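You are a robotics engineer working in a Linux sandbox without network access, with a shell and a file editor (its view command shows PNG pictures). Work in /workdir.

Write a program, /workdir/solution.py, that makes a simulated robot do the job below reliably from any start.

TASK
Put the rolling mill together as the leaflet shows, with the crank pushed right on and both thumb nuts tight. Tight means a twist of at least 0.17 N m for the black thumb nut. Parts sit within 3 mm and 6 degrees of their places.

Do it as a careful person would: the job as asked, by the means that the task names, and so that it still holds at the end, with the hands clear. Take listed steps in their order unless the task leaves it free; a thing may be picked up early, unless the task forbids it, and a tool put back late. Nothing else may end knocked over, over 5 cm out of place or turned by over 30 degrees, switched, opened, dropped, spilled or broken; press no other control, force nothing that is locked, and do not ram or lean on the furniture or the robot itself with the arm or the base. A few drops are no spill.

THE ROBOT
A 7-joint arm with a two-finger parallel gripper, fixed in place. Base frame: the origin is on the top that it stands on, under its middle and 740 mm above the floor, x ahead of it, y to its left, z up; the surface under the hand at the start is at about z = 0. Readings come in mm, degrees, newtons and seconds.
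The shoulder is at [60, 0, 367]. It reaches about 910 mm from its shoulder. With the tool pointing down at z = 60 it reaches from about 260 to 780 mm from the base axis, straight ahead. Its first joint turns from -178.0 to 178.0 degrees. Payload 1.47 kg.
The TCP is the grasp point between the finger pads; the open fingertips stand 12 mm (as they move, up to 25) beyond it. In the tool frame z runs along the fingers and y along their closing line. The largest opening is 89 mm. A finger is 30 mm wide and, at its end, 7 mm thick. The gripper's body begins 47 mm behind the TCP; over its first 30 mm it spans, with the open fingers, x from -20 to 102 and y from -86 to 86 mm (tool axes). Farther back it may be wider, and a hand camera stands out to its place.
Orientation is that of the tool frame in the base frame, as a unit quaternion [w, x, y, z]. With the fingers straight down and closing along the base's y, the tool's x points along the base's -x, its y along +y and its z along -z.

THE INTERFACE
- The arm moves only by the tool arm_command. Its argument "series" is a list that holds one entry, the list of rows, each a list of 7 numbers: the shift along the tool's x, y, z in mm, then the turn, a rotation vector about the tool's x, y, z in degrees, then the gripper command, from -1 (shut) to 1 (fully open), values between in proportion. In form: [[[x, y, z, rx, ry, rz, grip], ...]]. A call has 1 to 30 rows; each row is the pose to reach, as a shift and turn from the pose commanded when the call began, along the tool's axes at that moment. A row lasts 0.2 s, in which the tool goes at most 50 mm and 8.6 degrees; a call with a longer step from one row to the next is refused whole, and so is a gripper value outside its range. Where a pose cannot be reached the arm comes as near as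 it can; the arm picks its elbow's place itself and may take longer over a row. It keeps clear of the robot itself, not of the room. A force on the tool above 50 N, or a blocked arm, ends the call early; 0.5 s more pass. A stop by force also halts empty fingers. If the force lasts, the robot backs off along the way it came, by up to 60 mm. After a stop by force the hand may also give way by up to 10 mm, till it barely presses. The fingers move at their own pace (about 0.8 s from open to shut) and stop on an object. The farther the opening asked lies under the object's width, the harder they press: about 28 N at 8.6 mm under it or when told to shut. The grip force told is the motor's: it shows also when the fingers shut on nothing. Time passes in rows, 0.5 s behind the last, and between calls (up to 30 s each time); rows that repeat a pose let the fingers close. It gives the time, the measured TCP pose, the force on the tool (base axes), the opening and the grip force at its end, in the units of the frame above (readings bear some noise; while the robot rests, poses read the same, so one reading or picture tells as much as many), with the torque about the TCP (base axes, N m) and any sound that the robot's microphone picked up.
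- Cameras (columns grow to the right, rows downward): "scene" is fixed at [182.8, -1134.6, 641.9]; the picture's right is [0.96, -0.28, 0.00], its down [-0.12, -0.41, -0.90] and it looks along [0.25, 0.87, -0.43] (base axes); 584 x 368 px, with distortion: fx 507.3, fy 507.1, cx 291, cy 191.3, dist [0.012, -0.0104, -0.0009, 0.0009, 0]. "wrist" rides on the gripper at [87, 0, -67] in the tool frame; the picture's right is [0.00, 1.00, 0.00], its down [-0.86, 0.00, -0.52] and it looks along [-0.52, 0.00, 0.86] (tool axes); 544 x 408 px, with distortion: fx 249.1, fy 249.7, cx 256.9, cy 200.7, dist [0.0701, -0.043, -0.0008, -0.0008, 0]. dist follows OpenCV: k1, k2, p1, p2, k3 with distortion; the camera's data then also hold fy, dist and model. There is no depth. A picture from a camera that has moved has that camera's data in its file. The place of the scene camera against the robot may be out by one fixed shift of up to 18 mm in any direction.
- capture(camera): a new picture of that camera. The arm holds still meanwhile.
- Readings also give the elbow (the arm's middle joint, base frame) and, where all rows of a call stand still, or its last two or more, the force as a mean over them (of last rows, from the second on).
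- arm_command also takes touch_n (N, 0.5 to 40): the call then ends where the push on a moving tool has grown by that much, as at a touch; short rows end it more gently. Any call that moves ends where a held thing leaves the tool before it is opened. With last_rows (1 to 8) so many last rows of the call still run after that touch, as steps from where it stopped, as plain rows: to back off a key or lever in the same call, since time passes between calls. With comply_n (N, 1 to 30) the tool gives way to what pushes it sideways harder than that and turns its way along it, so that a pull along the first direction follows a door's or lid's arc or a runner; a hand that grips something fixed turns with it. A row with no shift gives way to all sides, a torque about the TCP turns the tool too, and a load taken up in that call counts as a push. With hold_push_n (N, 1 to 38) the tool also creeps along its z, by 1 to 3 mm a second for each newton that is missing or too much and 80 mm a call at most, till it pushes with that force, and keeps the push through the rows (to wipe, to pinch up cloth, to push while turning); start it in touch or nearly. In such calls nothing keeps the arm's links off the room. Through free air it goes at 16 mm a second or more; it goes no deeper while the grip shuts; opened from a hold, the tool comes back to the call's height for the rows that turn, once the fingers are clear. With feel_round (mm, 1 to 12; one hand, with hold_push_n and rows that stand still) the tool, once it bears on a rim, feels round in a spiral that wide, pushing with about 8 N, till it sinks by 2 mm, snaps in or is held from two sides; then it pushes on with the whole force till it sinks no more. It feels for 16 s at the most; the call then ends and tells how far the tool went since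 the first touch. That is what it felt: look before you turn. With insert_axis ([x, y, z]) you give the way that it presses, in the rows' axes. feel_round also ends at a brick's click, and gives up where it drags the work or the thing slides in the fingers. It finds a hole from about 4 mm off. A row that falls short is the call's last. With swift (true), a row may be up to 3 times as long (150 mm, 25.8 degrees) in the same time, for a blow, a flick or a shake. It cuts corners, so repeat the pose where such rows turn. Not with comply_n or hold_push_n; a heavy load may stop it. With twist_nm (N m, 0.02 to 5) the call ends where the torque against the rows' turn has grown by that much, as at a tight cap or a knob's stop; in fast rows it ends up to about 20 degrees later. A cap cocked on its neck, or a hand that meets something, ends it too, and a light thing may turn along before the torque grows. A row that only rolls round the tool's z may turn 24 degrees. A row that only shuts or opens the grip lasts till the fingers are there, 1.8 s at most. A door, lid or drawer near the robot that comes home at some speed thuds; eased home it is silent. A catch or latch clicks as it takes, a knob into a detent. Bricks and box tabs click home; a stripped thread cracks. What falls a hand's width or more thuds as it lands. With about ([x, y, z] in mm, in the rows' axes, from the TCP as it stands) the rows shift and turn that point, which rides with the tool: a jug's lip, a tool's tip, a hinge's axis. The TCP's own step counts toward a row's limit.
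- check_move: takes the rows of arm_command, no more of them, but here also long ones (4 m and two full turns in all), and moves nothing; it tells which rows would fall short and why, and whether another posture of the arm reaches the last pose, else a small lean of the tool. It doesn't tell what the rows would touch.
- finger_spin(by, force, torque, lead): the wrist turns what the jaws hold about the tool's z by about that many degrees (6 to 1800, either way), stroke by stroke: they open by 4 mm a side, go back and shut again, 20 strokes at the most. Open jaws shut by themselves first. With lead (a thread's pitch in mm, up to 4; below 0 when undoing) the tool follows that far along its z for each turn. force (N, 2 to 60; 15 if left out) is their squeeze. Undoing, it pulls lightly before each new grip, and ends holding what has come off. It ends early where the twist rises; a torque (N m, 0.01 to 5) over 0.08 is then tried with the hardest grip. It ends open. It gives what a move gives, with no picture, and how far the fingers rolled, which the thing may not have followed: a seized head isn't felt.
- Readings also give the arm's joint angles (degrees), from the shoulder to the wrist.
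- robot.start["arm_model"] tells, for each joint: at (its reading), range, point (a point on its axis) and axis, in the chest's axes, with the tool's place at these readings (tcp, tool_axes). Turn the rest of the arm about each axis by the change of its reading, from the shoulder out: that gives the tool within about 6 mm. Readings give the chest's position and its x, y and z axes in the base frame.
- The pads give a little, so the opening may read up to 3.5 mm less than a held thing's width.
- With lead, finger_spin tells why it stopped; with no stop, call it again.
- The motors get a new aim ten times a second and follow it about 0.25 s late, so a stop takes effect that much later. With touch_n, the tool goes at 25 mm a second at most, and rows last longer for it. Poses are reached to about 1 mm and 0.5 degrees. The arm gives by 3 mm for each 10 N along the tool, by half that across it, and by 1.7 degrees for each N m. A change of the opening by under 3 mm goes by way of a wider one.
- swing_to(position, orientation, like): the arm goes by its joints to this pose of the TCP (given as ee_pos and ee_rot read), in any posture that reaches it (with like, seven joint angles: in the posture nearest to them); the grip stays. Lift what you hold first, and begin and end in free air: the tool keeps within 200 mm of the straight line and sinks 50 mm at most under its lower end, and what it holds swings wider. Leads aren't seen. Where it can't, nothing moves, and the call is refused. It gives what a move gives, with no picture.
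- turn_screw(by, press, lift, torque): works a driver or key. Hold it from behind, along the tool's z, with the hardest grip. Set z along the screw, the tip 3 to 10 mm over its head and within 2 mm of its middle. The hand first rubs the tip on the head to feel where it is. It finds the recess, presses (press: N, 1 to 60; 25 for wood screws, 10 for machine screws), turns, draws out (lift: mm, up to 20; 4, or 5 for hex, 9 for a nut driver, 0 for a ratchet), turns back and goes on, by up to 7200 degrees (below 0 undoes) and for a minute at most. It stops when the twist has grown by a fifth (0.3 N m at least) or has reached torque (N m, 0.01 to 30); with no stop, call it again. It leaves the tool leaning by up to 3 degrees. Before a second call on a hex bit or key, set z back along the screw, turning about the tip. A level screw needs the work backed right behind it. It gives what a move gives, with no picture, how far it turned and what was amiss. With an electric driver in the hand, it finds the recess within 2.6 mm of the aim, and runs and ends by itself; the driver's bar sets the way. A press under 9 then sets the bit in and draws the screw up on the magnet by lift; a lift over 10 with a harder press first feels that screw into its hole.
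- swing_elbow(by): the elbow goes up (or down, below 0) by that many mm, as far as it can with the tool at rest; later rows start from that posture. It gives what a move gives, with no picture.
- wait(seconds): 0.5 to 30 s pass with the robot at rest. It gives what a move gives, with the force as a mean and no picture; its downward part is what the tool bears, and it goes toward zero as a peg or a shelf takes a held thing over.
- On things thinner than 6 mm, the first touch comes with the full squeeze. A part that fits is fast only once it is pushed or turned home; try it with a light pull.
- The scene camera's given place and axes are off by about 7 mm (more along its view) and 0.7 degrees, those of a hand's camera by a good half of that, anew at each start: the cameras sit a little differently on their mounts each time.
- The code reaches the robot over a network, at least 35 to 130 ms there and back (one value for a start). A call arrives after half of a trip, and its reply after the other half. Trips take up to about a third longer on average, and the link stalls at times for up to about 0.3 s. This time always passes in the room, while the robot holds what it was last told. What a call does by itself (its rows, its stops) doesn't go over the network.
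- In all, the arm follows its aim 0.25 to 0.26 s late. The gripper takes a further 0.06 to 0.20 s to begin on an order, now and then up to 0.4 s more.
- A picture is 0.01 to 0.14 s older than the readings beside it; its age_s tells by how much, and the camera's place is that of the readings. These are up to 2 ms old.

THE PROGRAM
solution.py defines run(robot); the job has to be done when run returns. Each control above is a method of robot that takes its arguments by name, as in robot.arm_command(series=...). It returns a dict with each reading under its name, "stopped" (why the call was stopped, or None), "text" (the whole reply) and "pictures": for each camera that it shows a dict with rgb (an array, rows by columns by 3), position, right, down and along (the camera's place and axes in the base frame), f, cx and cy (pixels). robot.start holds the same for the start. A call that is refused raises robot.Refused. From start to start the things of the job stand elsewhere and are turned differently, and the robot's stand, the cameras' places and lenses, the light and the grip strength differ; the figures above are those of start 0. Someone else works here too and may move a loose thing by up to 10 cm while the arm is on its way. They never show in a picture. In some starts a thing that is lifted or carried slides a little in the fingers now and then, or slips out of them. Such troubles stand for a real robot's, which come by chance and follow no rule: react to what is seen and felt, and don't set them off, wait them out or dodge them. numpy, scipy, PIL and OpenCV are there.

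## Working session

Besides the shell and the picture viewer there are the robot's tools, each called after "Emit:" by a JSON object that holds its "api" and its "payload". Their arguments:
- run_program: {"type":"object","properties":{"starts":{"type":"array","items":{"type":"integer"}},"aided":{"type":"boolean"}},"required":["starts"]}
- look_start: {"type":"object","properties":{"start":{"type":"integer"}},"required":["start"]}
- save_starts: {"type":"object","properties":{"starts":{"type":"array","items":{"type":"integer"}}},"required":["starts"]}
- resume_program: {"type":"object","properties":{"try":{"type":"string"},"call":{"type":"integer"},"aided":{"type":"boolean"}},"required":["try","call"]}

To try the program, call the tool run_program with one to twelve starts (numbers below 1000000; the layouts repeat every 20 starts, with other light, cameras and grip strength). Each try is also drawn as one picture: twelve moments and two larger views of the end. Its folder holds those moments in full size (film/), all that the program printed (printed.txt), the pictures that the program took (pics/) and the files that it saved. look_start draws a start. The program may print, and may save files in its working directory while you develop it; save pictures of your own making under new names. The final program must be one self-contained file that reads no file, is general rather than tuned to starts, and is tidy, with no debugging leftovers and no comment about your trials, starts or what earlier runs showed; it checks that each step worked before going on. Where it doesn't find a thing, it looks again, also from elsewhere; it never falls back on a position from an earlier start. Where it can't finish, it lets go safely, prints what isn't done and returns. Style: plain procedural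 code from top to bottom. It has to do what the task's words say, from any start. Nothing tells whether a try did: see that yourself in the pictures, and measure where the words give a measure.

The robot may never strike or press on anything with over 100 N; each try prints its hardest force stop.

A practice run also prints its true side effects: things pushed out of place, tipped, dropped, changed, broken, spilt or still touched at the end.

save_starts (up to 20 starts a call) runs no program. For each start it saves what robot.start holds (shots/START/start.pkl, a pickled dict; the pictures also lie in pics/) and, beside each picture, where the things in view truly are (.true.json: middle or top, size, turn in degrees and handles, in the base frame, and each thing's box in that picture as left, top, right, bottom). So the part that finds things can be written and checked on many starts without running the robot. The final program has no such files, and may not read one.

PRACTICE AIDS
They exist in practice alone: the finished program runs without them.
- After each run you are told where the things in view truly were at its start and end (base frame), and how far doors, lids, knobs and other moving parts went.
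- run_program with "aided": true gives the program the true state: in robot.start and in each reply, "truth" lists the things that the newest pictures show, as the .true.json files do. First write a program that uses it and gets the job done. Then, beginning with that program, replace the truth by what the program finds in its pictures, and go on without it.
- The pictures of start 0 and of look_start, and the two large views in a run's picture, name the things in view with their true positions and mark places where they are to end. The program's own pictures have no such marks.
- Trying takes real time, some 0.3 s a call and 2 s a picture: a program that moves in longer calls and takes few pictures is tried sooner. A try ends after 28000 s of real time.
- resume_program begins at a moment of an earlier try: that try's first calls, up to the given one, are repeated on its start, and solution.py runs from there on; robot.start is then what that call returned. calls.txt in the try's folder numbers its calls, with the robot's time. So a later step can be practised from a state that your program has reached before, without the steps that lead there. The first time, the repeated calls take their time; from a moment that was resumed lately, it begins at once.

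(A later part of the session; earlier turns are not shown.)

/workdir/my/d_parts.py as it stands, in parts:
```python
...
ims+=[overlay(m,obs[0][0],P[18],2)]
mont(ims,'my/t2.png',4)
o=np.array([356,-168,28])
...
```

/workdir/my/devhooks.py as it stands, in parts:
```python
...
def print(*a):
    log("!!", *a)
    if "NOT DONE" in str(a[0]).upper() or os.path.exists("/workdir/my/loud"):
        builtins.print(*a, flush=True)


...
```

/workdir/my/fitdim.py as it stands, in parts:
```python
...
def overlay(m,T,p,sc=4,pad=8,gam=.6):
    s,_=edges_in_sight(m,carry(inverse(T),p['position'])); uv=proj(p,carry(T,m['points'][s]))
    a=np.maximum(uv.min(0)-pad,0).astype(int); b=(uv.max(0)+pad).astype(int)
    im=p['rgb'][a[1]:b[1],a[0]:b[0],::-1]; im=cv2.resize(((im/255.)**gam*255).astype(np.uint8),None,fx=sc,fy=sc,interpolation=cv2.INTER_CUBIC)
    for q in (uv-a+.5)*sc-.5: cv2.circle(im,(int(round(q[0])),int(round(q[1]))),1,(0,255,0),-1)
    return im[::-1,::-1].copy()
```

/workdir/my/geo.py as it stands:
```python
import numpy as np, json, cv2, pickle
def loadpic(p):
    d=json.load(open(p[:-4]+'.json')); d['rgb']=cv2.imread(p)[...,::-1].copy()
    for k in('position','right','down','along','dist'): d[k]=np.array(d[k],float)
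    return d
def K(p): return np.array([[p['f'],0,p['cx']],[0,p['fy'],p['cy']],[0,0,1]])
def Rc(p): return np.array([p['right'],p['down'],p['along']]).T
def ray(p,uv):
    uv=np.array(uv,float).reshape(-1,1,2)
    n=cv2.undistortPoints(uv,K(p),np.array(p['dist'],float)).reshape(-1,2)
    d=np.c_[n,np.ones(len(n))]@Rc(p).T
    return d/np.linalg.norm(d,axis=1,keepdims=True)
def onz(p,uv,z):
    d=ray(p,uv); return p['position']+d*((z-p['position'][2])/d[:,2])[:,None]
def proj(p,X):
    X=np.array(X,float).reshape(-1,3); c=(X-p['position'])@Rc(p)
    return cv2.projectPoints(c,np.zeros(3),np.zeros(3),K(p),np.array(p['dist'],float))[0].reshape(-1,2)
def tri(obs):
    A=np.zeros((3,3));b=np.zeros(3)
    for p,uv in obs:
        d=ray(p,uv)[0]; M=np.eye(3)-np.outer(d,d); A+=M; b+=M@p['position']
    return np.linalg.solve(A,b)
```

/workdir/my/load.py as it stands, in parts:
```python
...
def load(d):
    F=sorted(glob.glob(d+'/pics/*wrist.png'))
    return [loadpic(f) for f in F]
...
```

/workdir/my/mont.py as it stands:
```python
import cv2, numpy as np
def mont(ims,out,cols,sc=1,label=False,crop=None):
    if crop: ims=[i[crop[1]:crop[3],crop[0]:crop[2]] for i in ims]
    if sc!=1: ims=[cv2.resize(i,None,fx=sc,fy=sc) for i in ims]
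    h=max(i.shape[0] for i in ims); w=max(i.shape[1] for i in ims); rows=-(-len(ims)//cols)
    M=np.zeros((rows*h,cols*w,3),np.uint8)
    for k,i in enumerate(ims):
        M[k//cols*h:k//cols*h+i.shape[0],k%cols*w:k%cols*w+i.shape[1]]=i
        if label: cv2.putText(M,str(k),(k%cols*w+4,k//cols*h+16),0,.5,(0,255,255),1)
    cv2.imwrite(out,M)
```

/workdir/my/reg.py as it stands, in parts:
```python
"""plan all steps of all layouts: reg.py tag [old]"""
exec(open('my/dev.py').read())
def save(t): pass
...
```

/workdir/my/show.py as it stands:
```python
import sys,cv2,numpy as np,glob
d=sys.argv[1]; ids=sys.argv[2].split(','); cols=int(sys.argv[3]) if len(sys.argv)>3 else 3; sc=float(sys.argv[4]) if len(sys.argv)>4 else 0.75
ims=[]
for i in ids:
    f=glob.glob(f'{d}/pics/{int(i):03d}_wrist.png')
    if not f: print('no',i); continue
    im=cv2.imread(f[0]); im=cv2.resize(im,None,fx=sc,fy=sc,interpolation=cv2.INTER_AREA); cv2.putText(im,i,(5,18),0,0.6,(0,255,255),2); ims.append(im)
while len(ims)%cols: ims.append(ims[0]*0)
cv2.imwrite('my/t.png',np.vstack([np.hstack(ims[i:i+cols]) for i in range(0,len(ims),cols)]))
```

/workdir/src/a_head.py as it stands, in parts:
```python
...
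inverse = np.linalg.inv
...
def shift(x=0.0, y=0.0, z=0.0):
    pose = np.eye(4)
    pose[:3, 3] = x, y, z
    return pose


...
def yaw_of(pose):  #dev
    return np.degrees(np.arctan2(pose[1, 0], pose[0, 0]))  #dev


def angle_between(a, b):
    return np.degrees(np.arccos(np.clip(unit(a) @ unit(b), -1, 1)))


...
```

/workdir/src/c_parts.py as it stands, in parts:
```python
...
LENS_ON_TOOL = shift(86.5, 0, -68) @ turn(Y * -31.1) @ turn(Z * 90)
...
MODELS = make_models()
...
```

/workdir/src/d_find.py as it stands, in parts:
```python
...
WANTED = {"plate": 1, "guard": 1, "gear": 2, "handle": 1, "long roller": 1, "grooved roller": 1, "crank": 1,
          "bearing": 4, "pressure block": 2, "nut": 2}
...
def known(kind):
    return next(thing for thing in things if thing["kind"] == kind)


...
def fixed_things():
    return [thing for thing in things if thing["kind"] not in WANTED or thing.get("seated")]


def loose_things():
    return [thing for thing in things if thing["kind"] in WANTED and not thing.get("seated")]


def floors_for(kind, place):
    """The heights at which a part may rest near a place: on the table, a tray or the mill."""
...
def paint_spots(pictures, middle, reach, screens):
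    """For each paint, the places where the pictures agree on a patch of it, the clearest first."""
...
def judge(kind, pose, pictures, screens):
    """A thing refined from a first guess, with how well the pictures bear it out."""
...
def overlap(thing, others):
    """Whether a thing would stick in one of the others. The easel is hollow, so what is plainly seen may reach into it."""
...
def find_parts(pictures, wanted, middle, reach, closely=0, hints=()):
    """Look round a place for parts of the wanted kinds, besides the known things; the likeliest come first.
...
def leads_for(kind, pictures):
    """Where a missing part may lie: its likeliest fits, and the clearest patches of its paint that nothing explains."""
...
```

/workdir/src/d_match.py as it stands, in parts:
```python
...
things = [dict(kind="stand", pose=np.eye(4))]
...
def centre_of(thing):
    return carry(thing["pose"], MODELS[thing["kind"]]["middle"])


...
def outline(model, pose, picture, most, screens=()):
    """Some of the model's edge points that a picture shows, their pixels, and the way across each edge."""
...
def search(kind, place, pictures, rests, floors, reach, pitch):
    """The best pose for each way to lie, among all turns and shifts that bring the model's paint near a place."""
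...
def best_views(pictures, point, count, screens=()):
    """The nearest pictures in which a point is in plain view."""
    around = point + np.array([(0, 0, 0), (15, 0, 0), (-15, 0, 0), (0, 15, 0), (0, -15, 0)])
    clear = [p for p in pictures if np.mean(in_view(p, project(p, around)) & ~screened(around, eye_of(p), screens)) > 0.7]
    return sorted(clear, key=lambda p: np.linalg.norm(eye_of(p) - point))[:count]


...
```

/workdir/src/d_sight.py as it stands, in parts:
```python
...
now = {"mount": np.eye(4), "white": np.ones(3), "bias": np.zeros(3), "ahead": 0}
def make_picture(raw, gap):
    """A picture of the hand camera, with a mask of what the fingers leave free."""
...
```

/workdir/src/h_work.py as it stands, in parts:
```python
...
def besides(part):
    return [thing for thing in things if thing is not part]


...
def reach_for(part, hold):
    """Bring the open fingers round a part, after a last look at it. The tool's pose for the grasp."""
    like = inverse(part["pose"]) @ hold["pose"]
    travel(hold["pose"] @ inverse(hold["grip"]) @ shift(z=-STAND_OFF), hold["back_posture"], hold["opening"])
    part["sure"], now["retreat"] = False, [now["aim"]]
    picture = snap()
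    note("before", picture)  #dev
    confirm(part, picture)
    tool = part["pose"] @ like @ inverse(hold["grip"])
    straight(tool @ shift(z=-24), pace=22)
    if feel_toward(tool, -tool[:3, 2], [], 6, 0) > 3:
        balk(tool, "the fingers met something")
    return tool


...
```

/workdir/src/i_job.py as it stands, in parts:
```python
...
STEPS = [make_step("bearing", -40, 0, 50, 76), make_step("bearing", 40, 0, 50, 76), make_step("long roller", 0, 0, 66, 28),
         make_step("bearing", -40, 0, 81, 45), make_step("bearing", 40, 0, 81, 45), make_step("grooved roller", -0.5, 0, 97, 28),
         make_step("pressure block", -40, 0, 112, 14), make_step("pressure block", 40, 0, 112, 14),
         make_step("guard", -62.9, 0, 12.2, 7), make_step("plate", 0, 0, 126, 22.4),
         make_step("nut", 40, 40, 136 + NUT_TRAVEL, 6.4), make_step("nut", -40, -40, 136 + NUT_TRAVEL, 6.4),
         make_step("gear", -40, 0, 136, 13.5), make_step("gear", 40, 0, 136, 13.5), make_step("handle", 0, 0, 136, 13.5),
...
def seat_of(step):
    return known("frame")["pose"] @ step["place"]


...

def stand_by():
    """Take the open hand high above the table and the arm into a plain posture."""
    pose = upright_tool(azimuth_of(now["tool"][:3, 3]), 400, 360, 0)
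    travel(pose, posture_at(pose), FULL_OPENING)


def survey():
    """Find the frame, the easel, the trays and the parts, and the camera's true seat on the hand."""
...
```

View /workdir/my/t.png

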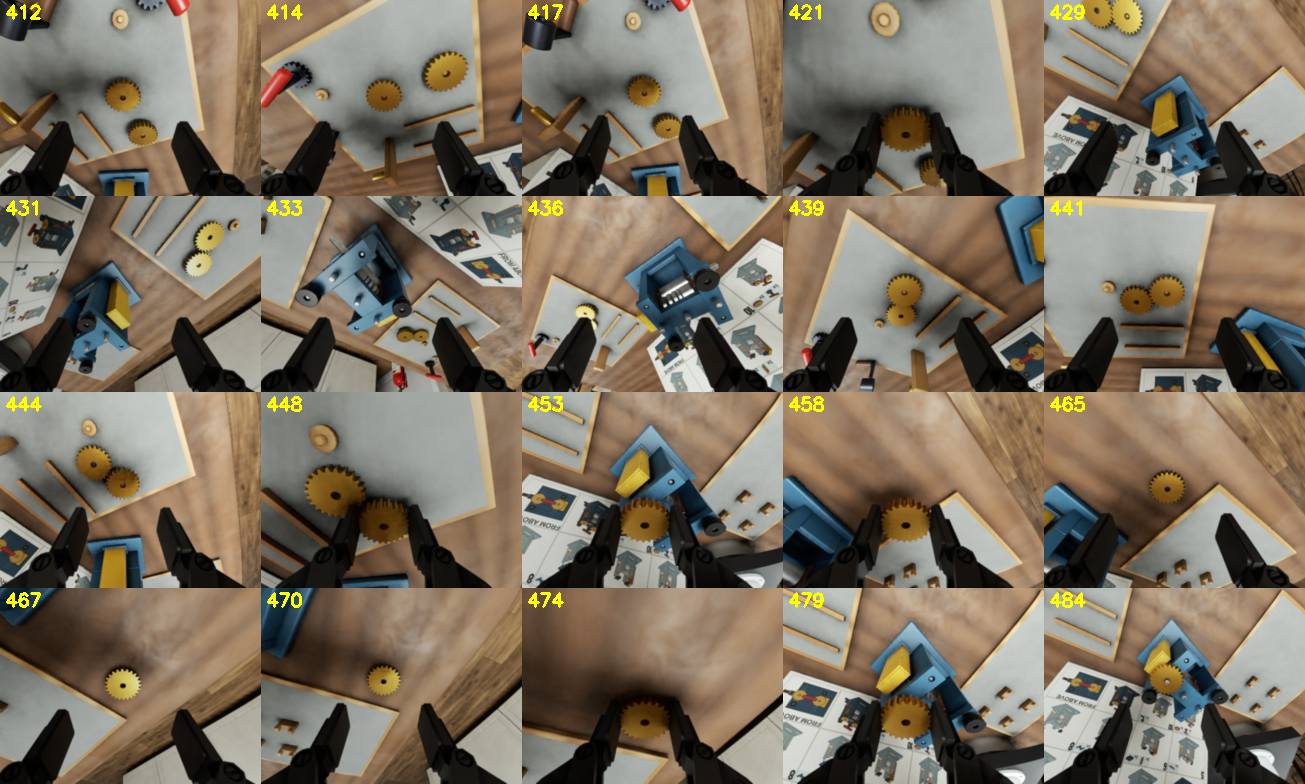

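```bash
cd /workdir; export OMP_NUM_THREADS=1 OPENBLAS_NUM_THREADS=1; cat my/load.py | head -30; cat > my/replay.py <<'E'
"""Replay of the survey on the recorded pictures of a run: replay_survey(dir) -> things, mount; P(dir, n, gap)."""
exec(open('my/dev.py').read())
def P(d,n,gap=88.8): return make_picture(loadpic(f'{d}/pics/{n:03d}_wrist.png'),gap)
def ids(d): return sorted(int(f.split('/')[-1].split('_')[0]) for f in glob.glob(d+'/pics/*wrist.png'))
def replay_survey(d,skip=1,fresh=False):
    g=globals(); cache=f'my/cache_{d.split("/")[-1]}_{skip}.pkl'
    if os.path.exists(cache) and not fresh:
        st=pickle.load(open(cache,'rb')); things[:]=st['things']; now.update(st['now']); return
    q=ids(d)[skip:]; keep={k:g[k] for k in ('snap','travel','straight','stand_by','look_at','posture_at')}
    def snap_():
        p=P(d,q.pop(0)); now['tool']=now['aim']=p['told']@inverse(LENS_ON_TOOL); return p
    g.update(snap=snap_,travel=lambda *a,**k:0,straight=lambda *a,**k:0,stand_by=lambda:0,look_at=lambda *a,**k:snap_(),posture_at=lambda *a:0)
    now.update(aim=np.eye(4),tool=np.eye(4)); now.setdefault('ahead',0); now.setdefault('mount',np.eye(4))
    cwd=os.getcwd()
    try: survey()
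    finally: g.update(keep); print('next pic',q[0])
    for t in things: t['views']=[]
    pickle.dump(dict(things=things,now={k:now[k] for k in ('mount','white','ahead')}),open(cache,'wb'))
def seat_all(n):
    for s in STEPS[:n]:
        l=[t for t in loose_things() if t['kind']==s['kind']]
        if l: things[:]=besides(l[0])
        things.append(dict(kind=s['kind'],pose=shift(z=-6*(s['kind']=='nut'))@seat_of(s),seated=True,sure=True,merit=1))
def lst(T): return [(t['kind'],round(float(t.get('merit',0)),2),centre_of(t).round().tolist(),round(angle_between(t['pose'][:3,2],Z))) for t in T]
slim=lambda x:0
E
cat > my/r168.py <<'E'
exec(open('my/replay.py').read())
d='runs/045_start168'; replay_survey(d)
print(lst(things))
seat_all(13); things[:]=[t for t in things if t['kind']!='gear' or t.get('seated')]
for a,b in ((486,499),(502,522)):
    V=[P(d,n) for n in ids(d) if a<=n<=b]
    solid=[t for t in things if 'tray' not in t['kind']]
    print([(round(float(s),2),p.round().tolist()) for s,p in paint_spots(V,centre_of(known('frame')),620,solid)[MODELS['gear']['paint']][:8]])
    print(lst(leads_for('gear',V)))
E
time python3 my/r168.py; sed -n '/^def paint_spots/,/^def paint_share/p' src/d_find.py
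```

```text
import sys,glob,pickle,json,time
sys.path.insert(0,'/workdir/my')
import numpy as np, cv2
from geo import loadpic
from mont import mont
def survey_dir(s): return 'runs/011_start0' if s==0 else f'runs/012_start{s}'
def load(d):
    F=sorted(glob.glob(d+'/pics/*wrist.png'))
    return [loadpic(f) for f in F]
def truth(s): return json.load(open(f'shots/{s%20}/pics/000_scene.true.json'))['things']
def start(s): return pickle.load(open(f'shots/{s%20}/start.pkl','rb'))
def paint_spots(pictures, middle, reach, screens):
    """For each paint, the places where the pictures agree on a patch of it, the clearest first."""
    layers = [vote(pictures, middle, reach, height, 4, screens) for height in (12, 28, 50, 100, 142)]
    spots, grid = {}, layers[0][0]
    away = carry(turn(Z * -now["ahead"]), grid - now["shoulder"])[..., :2]
    in_reach = (away[..., 0] > -60) & (np.linalg.norm(away, axis=2) < 910)
    for k, paint in enumerate(PAINTS[1:], 1):
        width = {"blue": 7, "yellow": 2.5}.get(paint, 1.3)
        strength = np.array([ndimage.gaussian_filter(votes[..., k] ** 2, width) for _, votes in layers])
        strength -= 1.5 * ndimage.grey_opening(strength.max(0), int(4 * width + 10))
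        best = strength.max(0)
        peaks = np.argwhere((best == ndimage.maximum_filter(best, int(4 * width + 3))) & (best > 0.05))
        spots[paint] = [(best[i, j], layers[strength[:, i, j].argmax()][0][i, j])
                        for i, j in sorted(peaks.tolist(), key=lambda peak: -best[tuple(peak)]) if in_reach[i, j]]
    return spots


def paint_share(kind, pose, pictures, screens):Traceback (most recent call last):
  File "/workdir/my/r168.py", line 2, in <module>
    d='runs/045_start168'; replay_survey(d)
                           ~~~~~~~~~~~~~^^^
  File "<string>", line 7, in replay_survey
NameError: name 'os' is not defined. Did you forget to import 'os'?

real	0m1.128s
user	0m0.949s
sys	0m0.112s
```

```bash
cd /workdir; export OMP_NUM_THREADS=1 OPENBLAS_NUM_THREADS=1; sed -i '2a import os' my/replay.py; sed -i 's/    cwd=os.getcwd()//' my/replay.py; time python3 my/r168.py 2>&1 | cut -c1-1500; rm -f survey.pkl; sed -n '/^def make_picture/,/^def project/p;/^def paints/,/^$/p' src/d_sight.py | head -70; grep -n "PAINTS" src/*.py | head -4; grep -n -A22 "^def paints" src/*.py | cut -d- -f3- | cut -c1-200
```

```text
    frame [394.3 121.4] -154.4 merit 0.68 easel 0.74 mount [0.2 1.3 6.1] [ 0.27  0.23 -0.07] white [0.99 1.   0.98]
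    found ease 0.74 roll 0.64 gear 0.61 plat 0.80 nut 0.77 nut 0.77 pres 0.71 bear 0.68 bear 0.65 bear 0.60 guar 0.59 long 0.54 hand 0.52 pres 0.63? gear 0.51? cran 0.51? gear 0.51? groo 0.48?
next pic 50
[('stand', 0.0, [0.0, 45.0, 350.0], 0), ('frame', 0.0, [407.0, 128.0, 74.0], 0), ('easel', 0.74, [280.0, 292.0, 135.0], 0), ('roller tray', 0.64, [283.0, -107.0, 15.0], 0), ('gear tray', 0.61, [653.0, 270.0, 40.0], 0), ('plate', 0.8, [523.0, -33.0, 12.0], 0), ('nut', 0.77, [736.0, 93.0, 8.0], 1), ('nut', 0.77, [798.0, 175.0, 7.0], 1), ('pressure block', 0.71, [251.0, -254.0, 14.0], 4), ('bearing', 0.68, [249.0, -180.0, 23.0], 2), ('bearing', 0.65, [416.0, -221.0, 15.0], 2), ('bearing', 0.6, [318.0, -209.0, 24.0], 2), ('guard', 0.59, [591.0, 86.0, 55.0], 0), ('long roller', 0.54, [219.0, -31.0, 28.0], 164), ('handle', 0.52, [801.0, 259.0, 34.0], 0), ('pressure block', 0.63, [466.0, -145.0, 11.0], 12), ('gear', 0.51, [622.0, 181.0, 21.0], 0), ('crank', 0.51, [746.0, 353.0, 37.0], 0), ('gear', 0.51, [681.0, 242.0, 21.0], 1), ('grooved roller', 0.48, [254.0, -87.0, 28.0], 1)]
[(0.18, [631.0, 224.0, 12.0]), (0.15, [415.0, 328.0, 50.0]), (0.13, [587.0, 200.0, 100.0]), (0.06, [459.0, 124.0, 142.0]), (0.06, [563.0, 124.0, 142.0])]
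[]
[(0.44, [463.0, 172.0, 142.0]), (0.13, [647.0, 220.0, 12.0])]
[]
def make_picture(raw, gap):
    """A picture of the hand camera, with a mask of what the fingers leave free."""
    told = shift(*raw["position"])
    told[:3, :3] = Rotation.from_matrix(np.transpose([raw["right"], raw["down"], raw["along"]])).as_matrix()
    picture = dict(rgb=raw["rgb"], told=told, focus=np.array([raw["f"], raw.get("fy", raw["f"])]),
                   centre=np.array([raw["cx"], raw["cy"]]), dist=np.array(raw.get("dist", np.zeros(5))))
    covered = np.zeros(raw["rgb"].shape[:2], np.uint8)
    for solid in finger_solids(gap) + PALM[:1]:
        seen = carry(inverse(LENS_ON_TOOL @ now["mount"]), solid["corners"])
        pixels = seen[:, :2] / np.maximum(seen[:, 2:], 8) * picture["focus"] + picture["centre"]
        cv2.fillConvexPoly(covered, cv2.convexHull(pixels.astype(np.int32)), 1)
    covered[int(picture["centre"][1] + 0.7 * picture["focus"][1]):] = 1
    picture["free"] = cv2.erode(1 - cv2.dilate(covered, np.ones((25, 25))), np.ones((7, 7)), borderValue=0)
    return picture


def eye_of(picture):
    return (picture["told"] @ now["mount"])[:3, 3]


def project(picture, points, mount=None):
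def paints(picture):
    """For each pixel, from 0 to 255, how well it matches each paint."""
    def above(value, low, high):
        return np.clip((value - low) / (high - low), 0, 1)

src/d_find.py:48:    blue = ndimage.uniform_filter(votes[..., PAINTS.index("blue")] ** 2, 11)
src/d_find.py:107:    for k, paint in enumerate(PAINTS[1:], 1):
src/d_find.py:124:        values.append(sample(paints(picture), pixels, cv2.INTER_NEAREST)[seen, PAINTS.index(model["paint"])] / 255)
src/d_match.py:144:        layers = paints(picture)[mask & picture["free"] > 0][:, [PAINTS.index("yellow"), PAINTS.index("bronze")]]
src/d_sight.py:61:def paints(picture):
    """For each pixel, from 0 to 255, how well it matches each paint."""
    def above(value, low, high):
        return np.clip((value - low) / (high - low), 0, 1)

    if "paints" not in picture:
        rgb = cv2.GaussianBlur(picture["rgb"], (0, 0), 0.7).astype(np.float32) / now["white"].astype(np.float32) + 6
        r, g, b = cv2.split(rgb)
        warm, ruddy, golden = (r - b) / (r + b), (r - g) / (r + g), (g - b) / (g + b)
        light = rgb.max(2)
        around = cv2.resize(cv2.medianBlur(picture["rgb"][::4, ::4], 21), light.shape[::-1]) / now["white"] + 6
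        on_wood = above((around[..., 0] - around[..., 2]) / (around[..., 0] + around[..., 2]) - warm, 0.1, 0.17)
        layers = [above(warm, 0.17, 0.11), above(warm, -0.1, -0.18),
                  above(golden, 0.2, 0.3) * above(ruddy - 0.2 * golden, 0.12, 0.06) * above(light, 50, 80),
                  above(ruddy, 0.27, 0.37) * above(golden, 0.18, 0.1), above(warm, 0.36, 0.48) * above(ruddy, 0.08, 0.13) * above(golden, 0.12, 0.2),
                  np.maximum(above(light / around.max(2), 0.85, 0.6), 0.8 * on_wood) * above(warm, 0.16, 0.08) * above(warm, -0.24, -0.16)]
        picture["paints"] = (255 * np.dstack(layers)).astype(np.uint8)
    return picture["paints"]
real	1m40.107s
user	1m39.728s
sys	0m0.204s
```

```bash
cd /workdir; export OMP_NUM_THREADS=1 OPENBLAS_NUM_THREADS=1; cat > my/r168.py <<'E'
exec(open('my/replay.py').read())
d='runs/045_start168'; replay_survey(d)
seat_all(13); things[:]=[t for t in things if t['kind']!='gear' or t.get('seated')]
screens=[t for t in fixed_things() if 'tray' not in t['kind']]
ims=[]
for a,b in ((486,499),(502,522)):
    V=[P(d,n) for n in ids(d) if a<=n<=b]
    place=np.array([631,224,12.]) if a==486 else np.array([647,220,12.])
    views=best_views(V,place,4,screens); print(len(views),floors_for('gear',place),MODELS['gear']['radius'])
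    found=search('gear',place,views,MODELS['gear']['rests'],floors_for('gear',place),9,3)
    for s,pose in found[:3]:
        t=judge('gear',pose,views,screens); print(round(s,2),lst([t]),t['edges'],t['paint'],overlap(t,things))
    t=judge('gear',shift(637,229,8),views,screens); print('true',lst([t]),t['edges'],t['paint'],overlap(t,things))
    ims+=[overlay('gear',t['pose'],v,200) for v in views]
mont(ims,'my/t.png',8)
E
time python3 my/r168.py 2>&1 | cut -c1-400; sed -n '/^def search/,/^def best_views/p' src/d_match.py | head -60; grep -n '"gear"' src/c_parts.py; grep -n '"gear tray"' -A6 src/c_parts.py | cut -c1-220
```

```text
4 [0 8] 24.51530134426253
0.01 [('gear', -0.01, [626.0, 213.0, 10.0], 12)] 0.1810538031665801 0.24530836556075716 False
true [('gear', 0.38, [636.0, 228.0, 13.0], 2)] 0.3794237434188325 0.42120232708468003 False
3 [0 8] 24.51530134426253
0.06 [('gear', 0.06, [640.0, 225.0, 7.0], 5)] 0.294069432637027 0.2091443028824433 False
true [('gear', 0.23, [637.0, 228.0, 11.0], 6)] 0.3744448602458451 0.21194542333062255 False
def search(kind, place, pictures, rests, floors, reach, pitch):
    """The best pose for each way to lie, among all turns and shifts that bring the model's paint near a place."""
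    model = MODELS[kind]
    spot, grid = model["core"].mean(0), np.arange(-reach, reach + 0.1, pitch)
    arm = np.linalg.norm((model["corners"] - spot)[:, :2], axis=1).max()
    blurs = [max(0.1, 0.4 * pitch * p["focus"][0] / np.linalg.norm(eye_of(p) - place) - 0.5) for p in pictures]
    fields = [cv2.GaussianBlur(np.dstack([grain(p).real, grain(p).imag]), (0, 0), blur).view(np.complex64)[..., 0]
              for p, blur in zip(pictures, blurs)]
    results = []
    for rest in rests:
        rest = shift(z=-carry(rest, model["corners"])[:, 2].min()) @ rest
        misses = np.abs(floors + carry(rest, spot)[2] - place[2])
        feet = floors[misses < misses.min() + 25]
        shifts = np.array(list(itertools.product(grid, grid, feet - feet[0])))
        rest = shift(*-carry(rest, spot)[:2], feet[0]) @ rest
        period = model["period"] if abs(rest[2, 2]) > 0.999 else 360
        yaws = np.linspace(0, period, int(np.radians(period) * max(arm, 25) / pitch / 1.6) + 1, endpoint=False)
        poses = [shift(*place[:2]) @ turn(Z * yaw) @ rest for yaw in yaws]
        scores = np.zeros((len(poses), len(shifts)), np.float32)
        for picture, field in zip(pictures, fields):
            middle = carry(poses[0], spot)
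            moves = np.round(project(picture, middle + shifts) - project(picture, middle)).astype(int) @ (1, field.shape[1])
            for k, pose in enumerate(poses):
                _, pixels, across, share = outline(model, pose, picture, 70)
                if len(pixels):
                    cells = np.round(pixels).astype(int) @ (1, field.shape[1])
                    wanted = ((across @ (1, -1j)) ** 2).astype(np.complex64)
                    scores[k] += (field.take(moves[:, None] + cells, mode="clip") @ wanted).real * share / len(cells)
        k, j = np.unravel_index(scores.argmax(), scores.shape)
        results.append((scores[k, j] / len(pictures), shift(*shifts[j]) @ poses[k]))
    return sorted(results, key=lambda result: -result[0])


def best_views(pictures, point, count, screens=()):
69:        "gear": make_model([rod("z", 0, 0, [(0, 24), (10, 24)], 36)], [rod("z", 0, 0, [(0, 4.3), (10, 4.3)], 12)],
66:        "gear tray": make_model([box(-135, 135, -145, 145, 0, 8)] + rests, [box(-128, 128, -138, 138, 0, 8)], spacing=4),
67-        "plate": make_model(plate, plate_holes, spacing=2, paint="blue", painted=3, period=180, falls=[turn(X * 165), on_x[0], on_y[0]]),
68-        "guard": make_model(guard, spacing=2, paint="yellow", painted=4, falls=on_x + on_y + [over]),
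69-        "gear": make_model([rod("z", 0, 0, [(0, 24), (10, 24)], 36)], [rod("z", 0, 0, [(0, 4.3), (10, 4.3)], 12)],
70-                           cog(24, 22.6, 25.5), paint="yellow", period=15),
71-        "handle": make_model(tee + [rod("z", 0, 0, [(0, 16), (10, 16)])], (), tee + cog(16, 14.6, 17.5),
72-                             paint="red", period=180, falls=[turn(X * 103)]),
real	0m2.341s
user	0m2.154s
sys	0m0.184s
```

View /workdir/my/t.png

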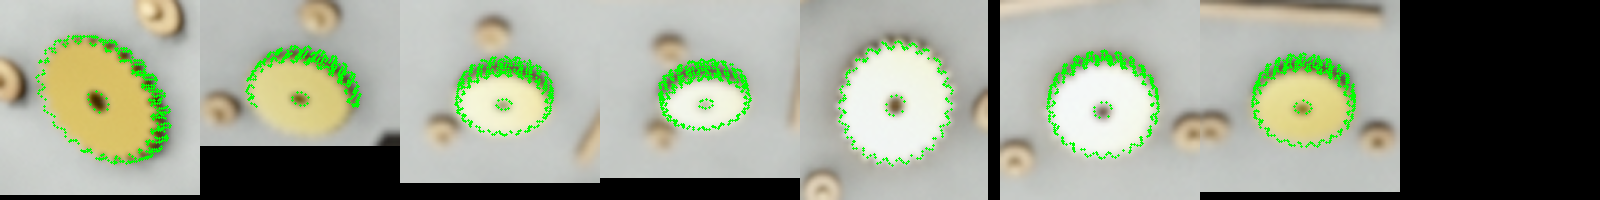

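```bash
cd /workdir; awk '$2>1080 && $2<1420{printf "%s(%d)%s ",$1,$2,substr($4,1,1)}' runs/045_start170/calls.txt | cut -c1-100; ls runs/045_start170/pics | grep wrist.png | wc -l; python3 my/show.py runs/045_start170 $(ls runs/045_start170/pics | grep wrist.png | tail -112 | head -48 | cut -c1-3 | paste -sd,) 8 0.36
```

```text
467(1082)a 468(1084)a 469(1085)a 470(1086)a 471(1088)a 472(1090)s 473(1090)c 474(1092)s 475(1093)c 4
204
```

View /workdir/my/t.png

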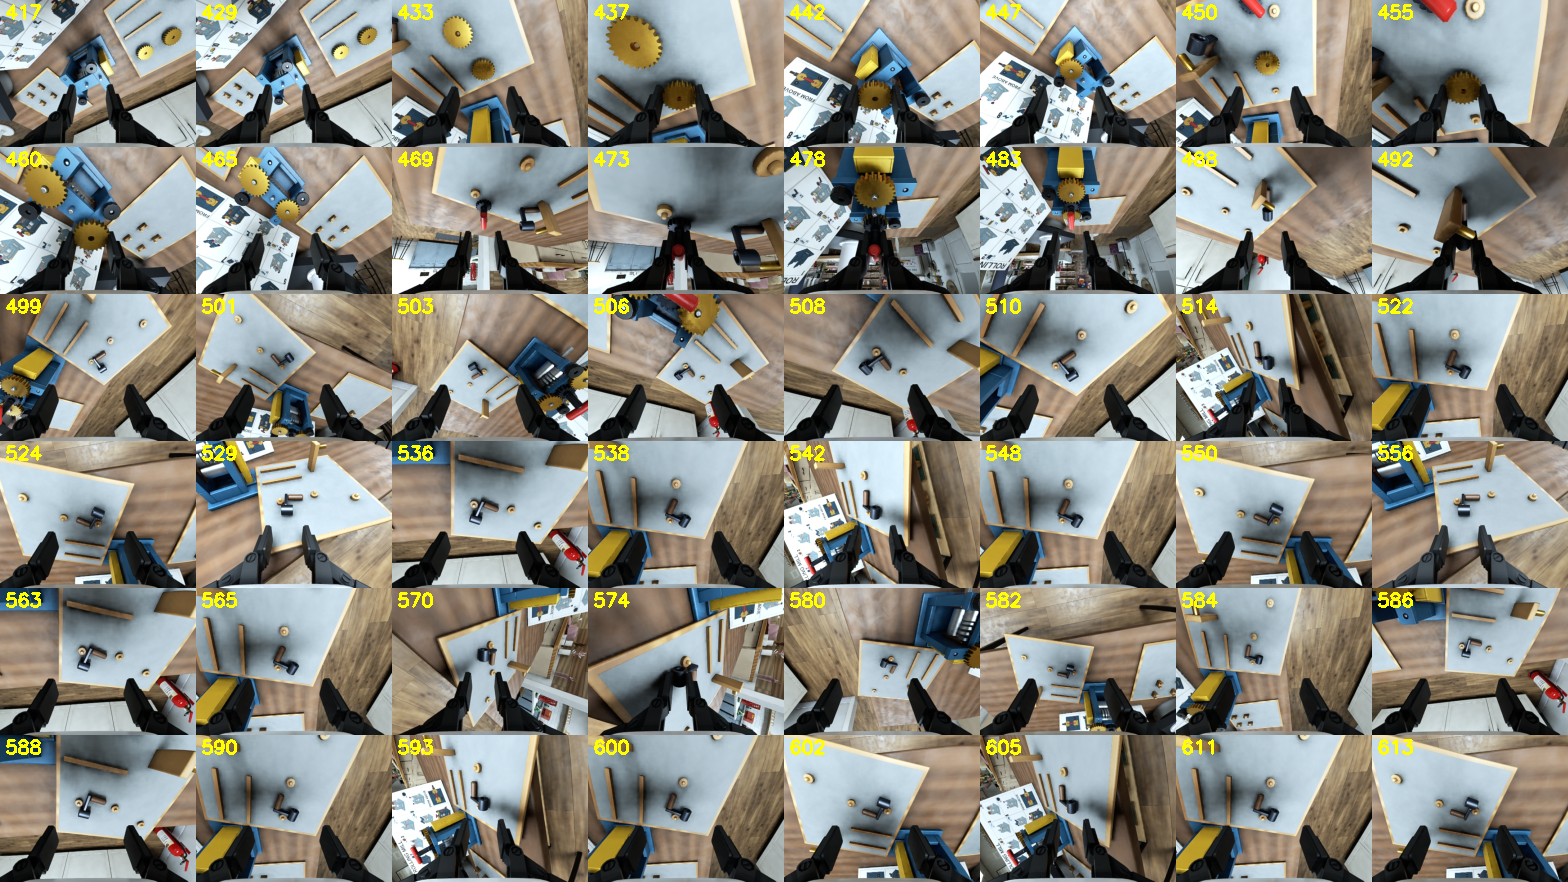

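```bash
cd /workdir; export OMP_NUM_THREADS=1 OPENBLAS_NUM_THREADS=1; cat > my/r170.py <<'E'
exec(open('my/replay.py').read())
d='runs/045_start170'; replay_survey(d)
seat_all(15); things[:]=[t for t in things if t['kind']!='crank' and (t.get('seated') or t['kind'] not in WANTED)]
print(lst(things[:5]))
ims=[]
for a,b in ((508,510),(600,602),(611,613)):
    V=[P(d,a),P(d,b)]
    f=find_parts(V,['crank'],np.array([630,105,26.]),120,3); print(lst(f), f[0]['pose'].round(2)[:3].tolist())
    ims+=[overlay('crank',f[0]['pose'],v,260,pad=30) for v in V]
ims+=[overlay('gear tray',known('gear tray')['pose'],v,520,pad=0) for v in V]
pickle.dump(f[0]['pose'],open('my/c170.pkl','wb'))
mont(ims[:6],'my/t.png',6); mont(ims[6:],'my/t2.png',2)
print([n for n in ids(d) if n>600])
E
time python3 my/r170.py 2>&1 | cut -c1-900; rm -f survey.pkl; sed -n 56,66p src/c_parts.py | cut -c1-220; sed -n '/^def holds_at/,$p' src/g_plan.py
```

```text
    frame [430.2 129.4] -141.7 merit 0.79 easel 0.71 mount [ 1.4 -1.2 -6.7] [-0.06  0.29  0.1 ] white [0.93 1.   1.05]
    found ease 0.71 roll 0.66 gear 0.58 nut 0.88 plat 0.80 pres 0.76 bear 0.75 pres 0.72 bear 0.72 guar 0.71 bear 0.71 long 0.66 gear 0.65 gear 0.64 groo 0.63 hand 0.62 cran 0.56 nut 0.72? bear 0.38?
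next pic 49
[('stand', 0.0, [0.0, 45.0, 350.0], 0), ('frame', 0.0, [442.0, 138.0, 74.0], 0), ('easel', 0.71, [272.0, 296.0, 135.0], 0), ('roller tray', 0.66, [282.0, -105.0, 15.0], 0), ('gear tray', 0.58, [655.0, 280.0, 40.0], 0)]
[('crank', 0.65, [632.0, 78.0, 26.0], 84), ('crank', 0.35, [605.0, 71.0, 23.0], 93)] [[0.97, 0.1, 0.22, 624.18], [0.21, 0.13, -0.97, 57.59], [-0.13, 0.99, 0.1, 29.34]]
[('crank', 0.71, [628.0, 102.0, 27.0], 86), ('crank', 0.4, [603.0, 93.0, 30.0], 87)] [[0.94, 0.04, 0.34, 623.01], [0.34, 0.09, -0.94, 81.54], [-0.07, 0.99, 0.07, 28.81]]
[('crank', 0.7, [628.0, 103.0, 26.0], 85)] [[0.94, 0.05, 0.35, 623.12], [0.34, 0.11, -0.93, 81.66], [-0.08, 0.99, 0.08, 28.92]]
[602, 605, 611, 613, 616, 622, 624, 628, 634, 636, 639, 645, 647, 650, 656, 658, 662, 668, 670, 673, 679, 681, 684, 690, 692, 696, 702, 704, 707, 713, 715, 718, 724, 726, 730, 736, 738, 741, 747, 749, 752, 758, 760, 763, 770, 772, 775, 781, 783, 786, 792, 794, 797, 803, 806, 809, 815, 817, 820, 826, 828, 831, 837, 839, 843, 849, 851, 854]
    crank = [rod("x", 0, 0, [(-12.35, 11), (12.35, 11)]), box(-5.5, 1.5, -5.4, 5.4, -47, -9),
             rod("x", 0, -39.7, [(1.5, 6.9), (36.5, 6.9)], 12)]
    bores = [rod("x", 0, 0, [(0, 6.3), (12.35 * a, 6.3)], 12) for a in BOTH]
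    nut = [rod("z", 0, 0, [(5.5, 12.2), (15, 12.2)]), rod("z", 0, 0, [(0, 5.5), (5.5, 5.5)], 12)]
    return {
        "frame": make_model(frame_solids(), spacing=3, paint="blue", painted=15),
        "stand": make_model(stand, spacing=5),
        "leaflet": make_model([loft([oblong(-210, 210, 0, 4, 4), oblong(-210, 210, 150, 154, 268)])], spacing=6),
        "easel": make_model([easel], spacing=6),
        "roller tray": make_model([box(-130, 130, -145, 145, 0, 8)] + cradles, [box(-123, 123, -138, 138, 0, 8)], spacing=4),
        "gear tray": make_model([box(-135, 135, -145, 145, 0, 8)] + rests, [box(-128, 128, -138, 138, 0, 8)], spacing=4),
def holds_at(kind, poses, way, others, choice=None, fall=0):
    """The table of a choice of grasps (rows) on a part at any of the poses (columns), with a first guess at their costs.
    The way lists the shifts that take the part clear of its place. Fall is how far above it the part may be let go."""
    choice = choice or grasps(kind)
    given = len(choice["tools"]) == 1
    tools = np.array(poses)[None] @ choice["tools"][:, None]
    along, places = tools[..., :3, 2], tools[..., :3, 3]
    lean = np.degrees(np.arccos(np.clip(-along[..., 2], -1, 1)))
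    wrist = places - 247 * along - now["shoulder"]
    axial = np.sum(wrist * along, -1)
    stretch = np.hypot(axial, np.linalg.norm(wrist - axial[..., None] * along, axis=-1) - 76)
    facing = np.arctan2(tools[..., 1, 0] + tools[..., 0, 1], tools[..., 0, 0] - tools[..., 1, 1])
    twist = np.abs((np.degrees(np.arctan2(wrist[..., 1], wrist[..., 0]) - facing) + 180) % 360 - 180)
    x, y, z, height = np.moveaxis(tools[..., 2, :], -1, 0)
    widths = choice["widths"][:, None]
    clear = height - [min(8, carry(pose, MODELS[kind]["corners"])[:, 2].min()) for pose in poses]
    clear += np.min([fingertip(widths) * z - 15 * abs(x) - (widths / 2 + 7) * abs(y), 103 * x - 56 * z - 3, -56 * x - 68 * z - 3], 0)
    rise = np.clip(2.5 - clear, 0, fall)
    tools[..., 2, 3] += rise
    costs = (lean / 30) ** 2 + (twist / 160) ** 4 + (np.maximum(stretch - 600, 0) / 35) ** 2 + (np.maximum(280 - stretch, 0) / 50) ** 2
    costs += rise / 3 + shunned(tools) + 4 * np.maximum(stretch - 644, 0)
    costs[(lean > 66) | (twist > 167) | (stretch > 649) | (clear + rise < 1.2)] = np.inf
    return dict(kind=kind, poses=poses, way=way, others=others, choice=choice, tools=tools, guesses=costs,
                costs=costs.copy(), sifted=np.isinf(costs) | given, slack=1.5 * given, tried={})


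def cramped(least):
    return np.where(least < 1.2, np.inf, np.maximum(0, 6 - least) ** 2 / 8)


def sift_holds(table, elsewhere):
    """Add to the guessed costs of the most promising entries how cramped the shut hand is."""
    rows, columns = np.nonzero(~table["sifted"])
    best = np.argpartition(table["costs"][rows, columns] + elsewhere[rows], min(150, len(rows) - 1))[:151]
    widths = table["choice"]["widths"][rows[best]]
    for width in set(widths):
        entries = rows[best[widths == width]], columns[best[widths == width]]
        table["costs"][entries] += cramped(room(table["tools"][entries], None, width, table["others"], most=6))
        table["sifted"][entries] = True


def try_hold(table, row, column):
    """Check one entry of such a table for reach and room all the way in and out, and put its true cost in."""
    kind, tool = table["kind"], table["tools"][row, column]
    grip, width = inverse(table["choice"]["tools"][row]), table["choice"]["widths"][row]
    part = dict(kind=kind, pose=tool @ grip)
    drawn = [shift(*step) @ tool for step in [(0, 0, 0), *table["way"]]]
    backs = [tool @ shift(z=-back) for back in (0, 10, 25, 50, STAND_OFF)]
    joints, reached = postures(drawn + backs)
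    openings = np.minimum(width + np.array([18, 11, 6]), FULL_OPENING)
    rooms = np.zeros(len(openings))
    if reached.all():
        rooms += [room(backs, joints[len(drawn):], opening, table["others"] + [part], most=10).min() for opening in openings]
    best = np.argmax(rooms + 0.05 * openings)
    least = min(rooms[best], room(drawn, joints[:len(drawn)], width, table["others"], most=10).min())
    table["costs"][row, column] = table["guesses"][row, column] + cramped(least + table["slack"])
    if np.isinf(table["costs"][row, column]):
        table["costs"] += 0.4 * (np.einsum("rcij,ij->rc", table["tools"][..., :3, :3], tool[:3, :3]) > 2.98)
    table["tried"][row, column] = dict(pose=part["pose"], grip=grip, width=width, rough=table["choice"]["rough"],
                                       column=column, opening=openings[best], way=table["way"],
                                       clear_posture=joints[len(drawn) - 1], back_posture=joints[-1])


def choose_grasp(*tables):
    """The best grasp that works in all the tables: its entry in each of them, or None."""
    for _ in range(400):
        least = [tables[0]["choice"]["costs"]] + [table["costs"].min(1) for table in tables]
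        totals = sum(least)
        if not np.isfinite(totals).any():
            break
        row = int(totals.argmin())
        entries = [(table, row, int(table["costs"][row].argmin())) for table in tables]
        unsifted = [k for k, (table, row, column) in enumerate(entries) if not table["sifted"][row, column]]
        untried = [entry for entry in entries if entry[1:] not in entry[0]["tried"]]
        if unsifted:
            k = unsifted[-1]
            sift_holds(tables[k], sum(least[:k + 1] + least[k + 2:]))
        elif untried:
            try_hold(*untried[-1])
        else:
            return [dict(table["tried"][row, column], cost=totals[row]) for table, row, column in entries]
real	1m15.332s
user	1m15.004s
sys	0m0.264s
```

View /workdir/my/t.png

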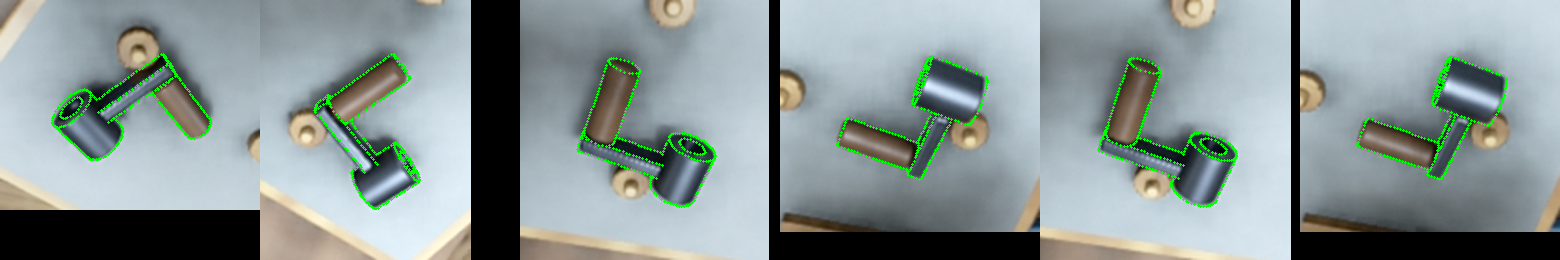

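View /workdir/my/t2.png

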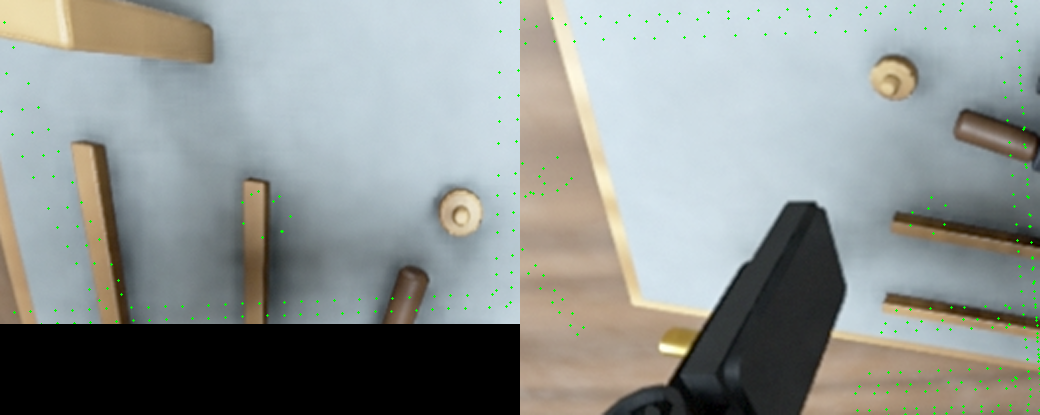

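```bash
cd /workdir; export OMP_NUM_THREADS=1 OPENBLAS_NUM_THREADS=1; cat > my/r170b.py <<'E'
exec(open('my/replay.py').read())
d='runs/045_start170'; replay_survey(d)
T=known('gear tray')['pose']; print(T[:2,3],yaw_of(T))
ims=[]
for n in (433,469,488,492,499,501,529,602):
    p=P(d,n); im=p['rgb'][...,::-1].copy()
    for u in outline(MODELS['gear tray'],T,p,900)[1]: cv2.circle(im,(int(u[0]),int(u[1])),1,(0,255,0),-1)
    cv2.putText(im,str(n),(5,25),0,.9,(0,255,255),2); ims.append(cv2.resize(im,None,fx=.7,fy=.7,interpolation=cv2.INTER_AREA))
mont(ims,'my/t.png',4)
E
python3 my/r170b.py; awk '$1>=438 && $1<=456{printf "%s(%s)%s ",$1,$2,$4}' runs/045_start170/calls.txt; sed -n '/^def find_trays/,/^def paint_spots/p' src/d_find.py; sed -n 36,46p src/c_parts.py | cut -c1-200; grep -n "rests = " -A3 src/c_parts.py | cut -c1-220
```

```text
[655.18940495 279.53016765] 42.51620483737293
438(1015.5)swing_to 439(1016.7)arm_command 440(1016.8)capture 441(1018.3)arm_command 442(1021.9)arm_command 443(1023.2)arm_command 444(1023.3)capture 445(1024.8)arm_command 446(1026.2)arm_command 447(1028.8)swing_to 448(1029.6)arm_command 449(1031.4)arm_command 450(1032.4)swing_to 451(1032.6)capture 452(1035.2)swing_to 453(1035.3)capture 454(1038.0)swing_to 455(1038.1)capture 456(1041.6)swing_to def find_trays(pictures, places):
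    """Which tray lies at which of two places, and how it is turned."""
    for offsets in ([0], range(-50, 51, 25)):
        pairs = [[fit_tray(kind, place, pictures, offsets) for kind, place in zip(BERTHS, order)] for order in (places, places[::-1])]
        trays = max(pairs, key=lambda pair: sum(map(merit_of, pair)))
        if min(map(merit_of, trays)) > 0.45:
            break
    return trays


def paint_spots(pictures, middle, reach, screens):
        rod("x", 0, 0, [(a, 14.9), (b, 14.9)]) for a, b in lands]


def make_models():
    """Each kind of thing with its paint, the ways it may lie, and the turn about z that leaves it alike."""
    on_x, on_y, over = [turn(Y * 90 * a) for a in BOTH], [turn(X * 90 * a) for a in BOTH], turn(X * 180)
    stand = [box(-140, 140, -130, 220, 70, 100), rod("z", 0, 0, [(0, 125), (70, 125)], 12), rod("z", 60, 0, [(100, 64), (420, 64)], 12),
             rod("z", -100, 165, [(100, 40), (700, 40)], 12)]
    easel = loft([oblong(-210, 210, 0, 193, 0), oblong(-210, 210, 0, 193, 4), oblong(-210, 210, 150, 156, 270)])
    cradles = [box(35.5 * a, 44.5 * a, y + 6.5 * b, y + 13.5 * b, 8, 30) for a in BOTH for b in BOTH for y in (35, 100)]
    rests = [box(-120, -5, y - 4, y + 4, 8, 16) for y in (40, 100)] + [rod("z", x, y, [(8, 9), (16, 9)], 12)
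46:    rests = [box(-120, -5, y - 4, y + 4, 8, 16) for y in (40, 100)] + [rod("z", x, y, [(8, 9), (16, 9)], 12)
47-                                                                       for x, y in ((85, -75), (0, -40), (-85, -40))]
48-    rests += [box(29, 41, 56, 84, 8, 80), rod("x", 70, 66.6, [(41, 5), (67, 5)], 12), rod("z", 85, -75, [(16, 3), (24, 3)], 12)]
49-    lands = [(-27, -20.5), (-14.5, -9.8), (-5.2, 0.1), (3.2, 7.3), (9.8, 27)]
```

View /workdir/my/t.png

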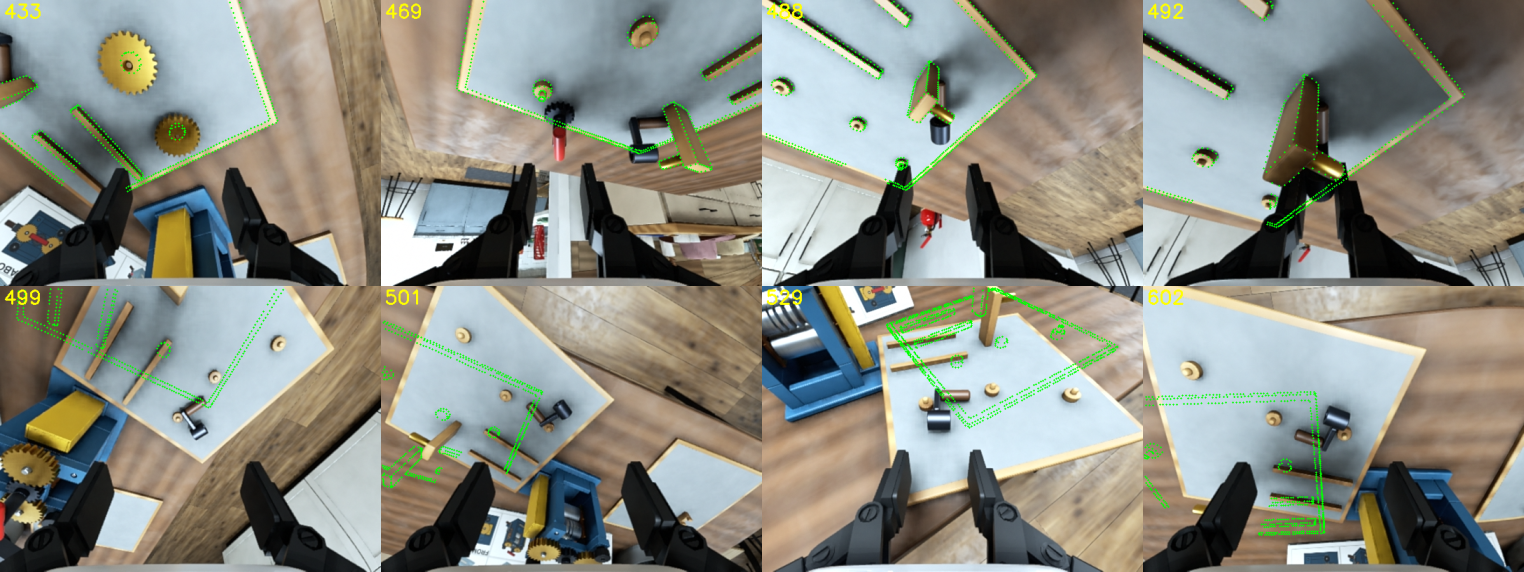

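```bash
cd /workdir; export OMP_NUM_THREADS=1 OPENBLAS_NUM_THREADS=1; python3 - <<'E'
import glob
I=sorted(int(f.split('/')[-1].split('_')[0]) for f in glob.glob('runs/045_start172/pics/*wrist.png')); print(len(I), I[-95:-50])
E
python3 my/show.py runs/045_start172 $(ls runs/045_start172/pics | grep wrist.png | tail -73 | head -15 | cut -c1-3 | paste -sd,) 5 0.5
```

```text
151 [243, 247, 251, 256, 262, 266, 271, 276, 281, 283, 297, 300, 304, 309, 314, 317, 330, 335, 339, 345, 350, 355, 359, 364, 369, 373, 377, 383, 388, 392, 395, 398, 402, 408, 414, 416, 418, 420, 422, 425, 430, 432, 437, 439, 445]
```

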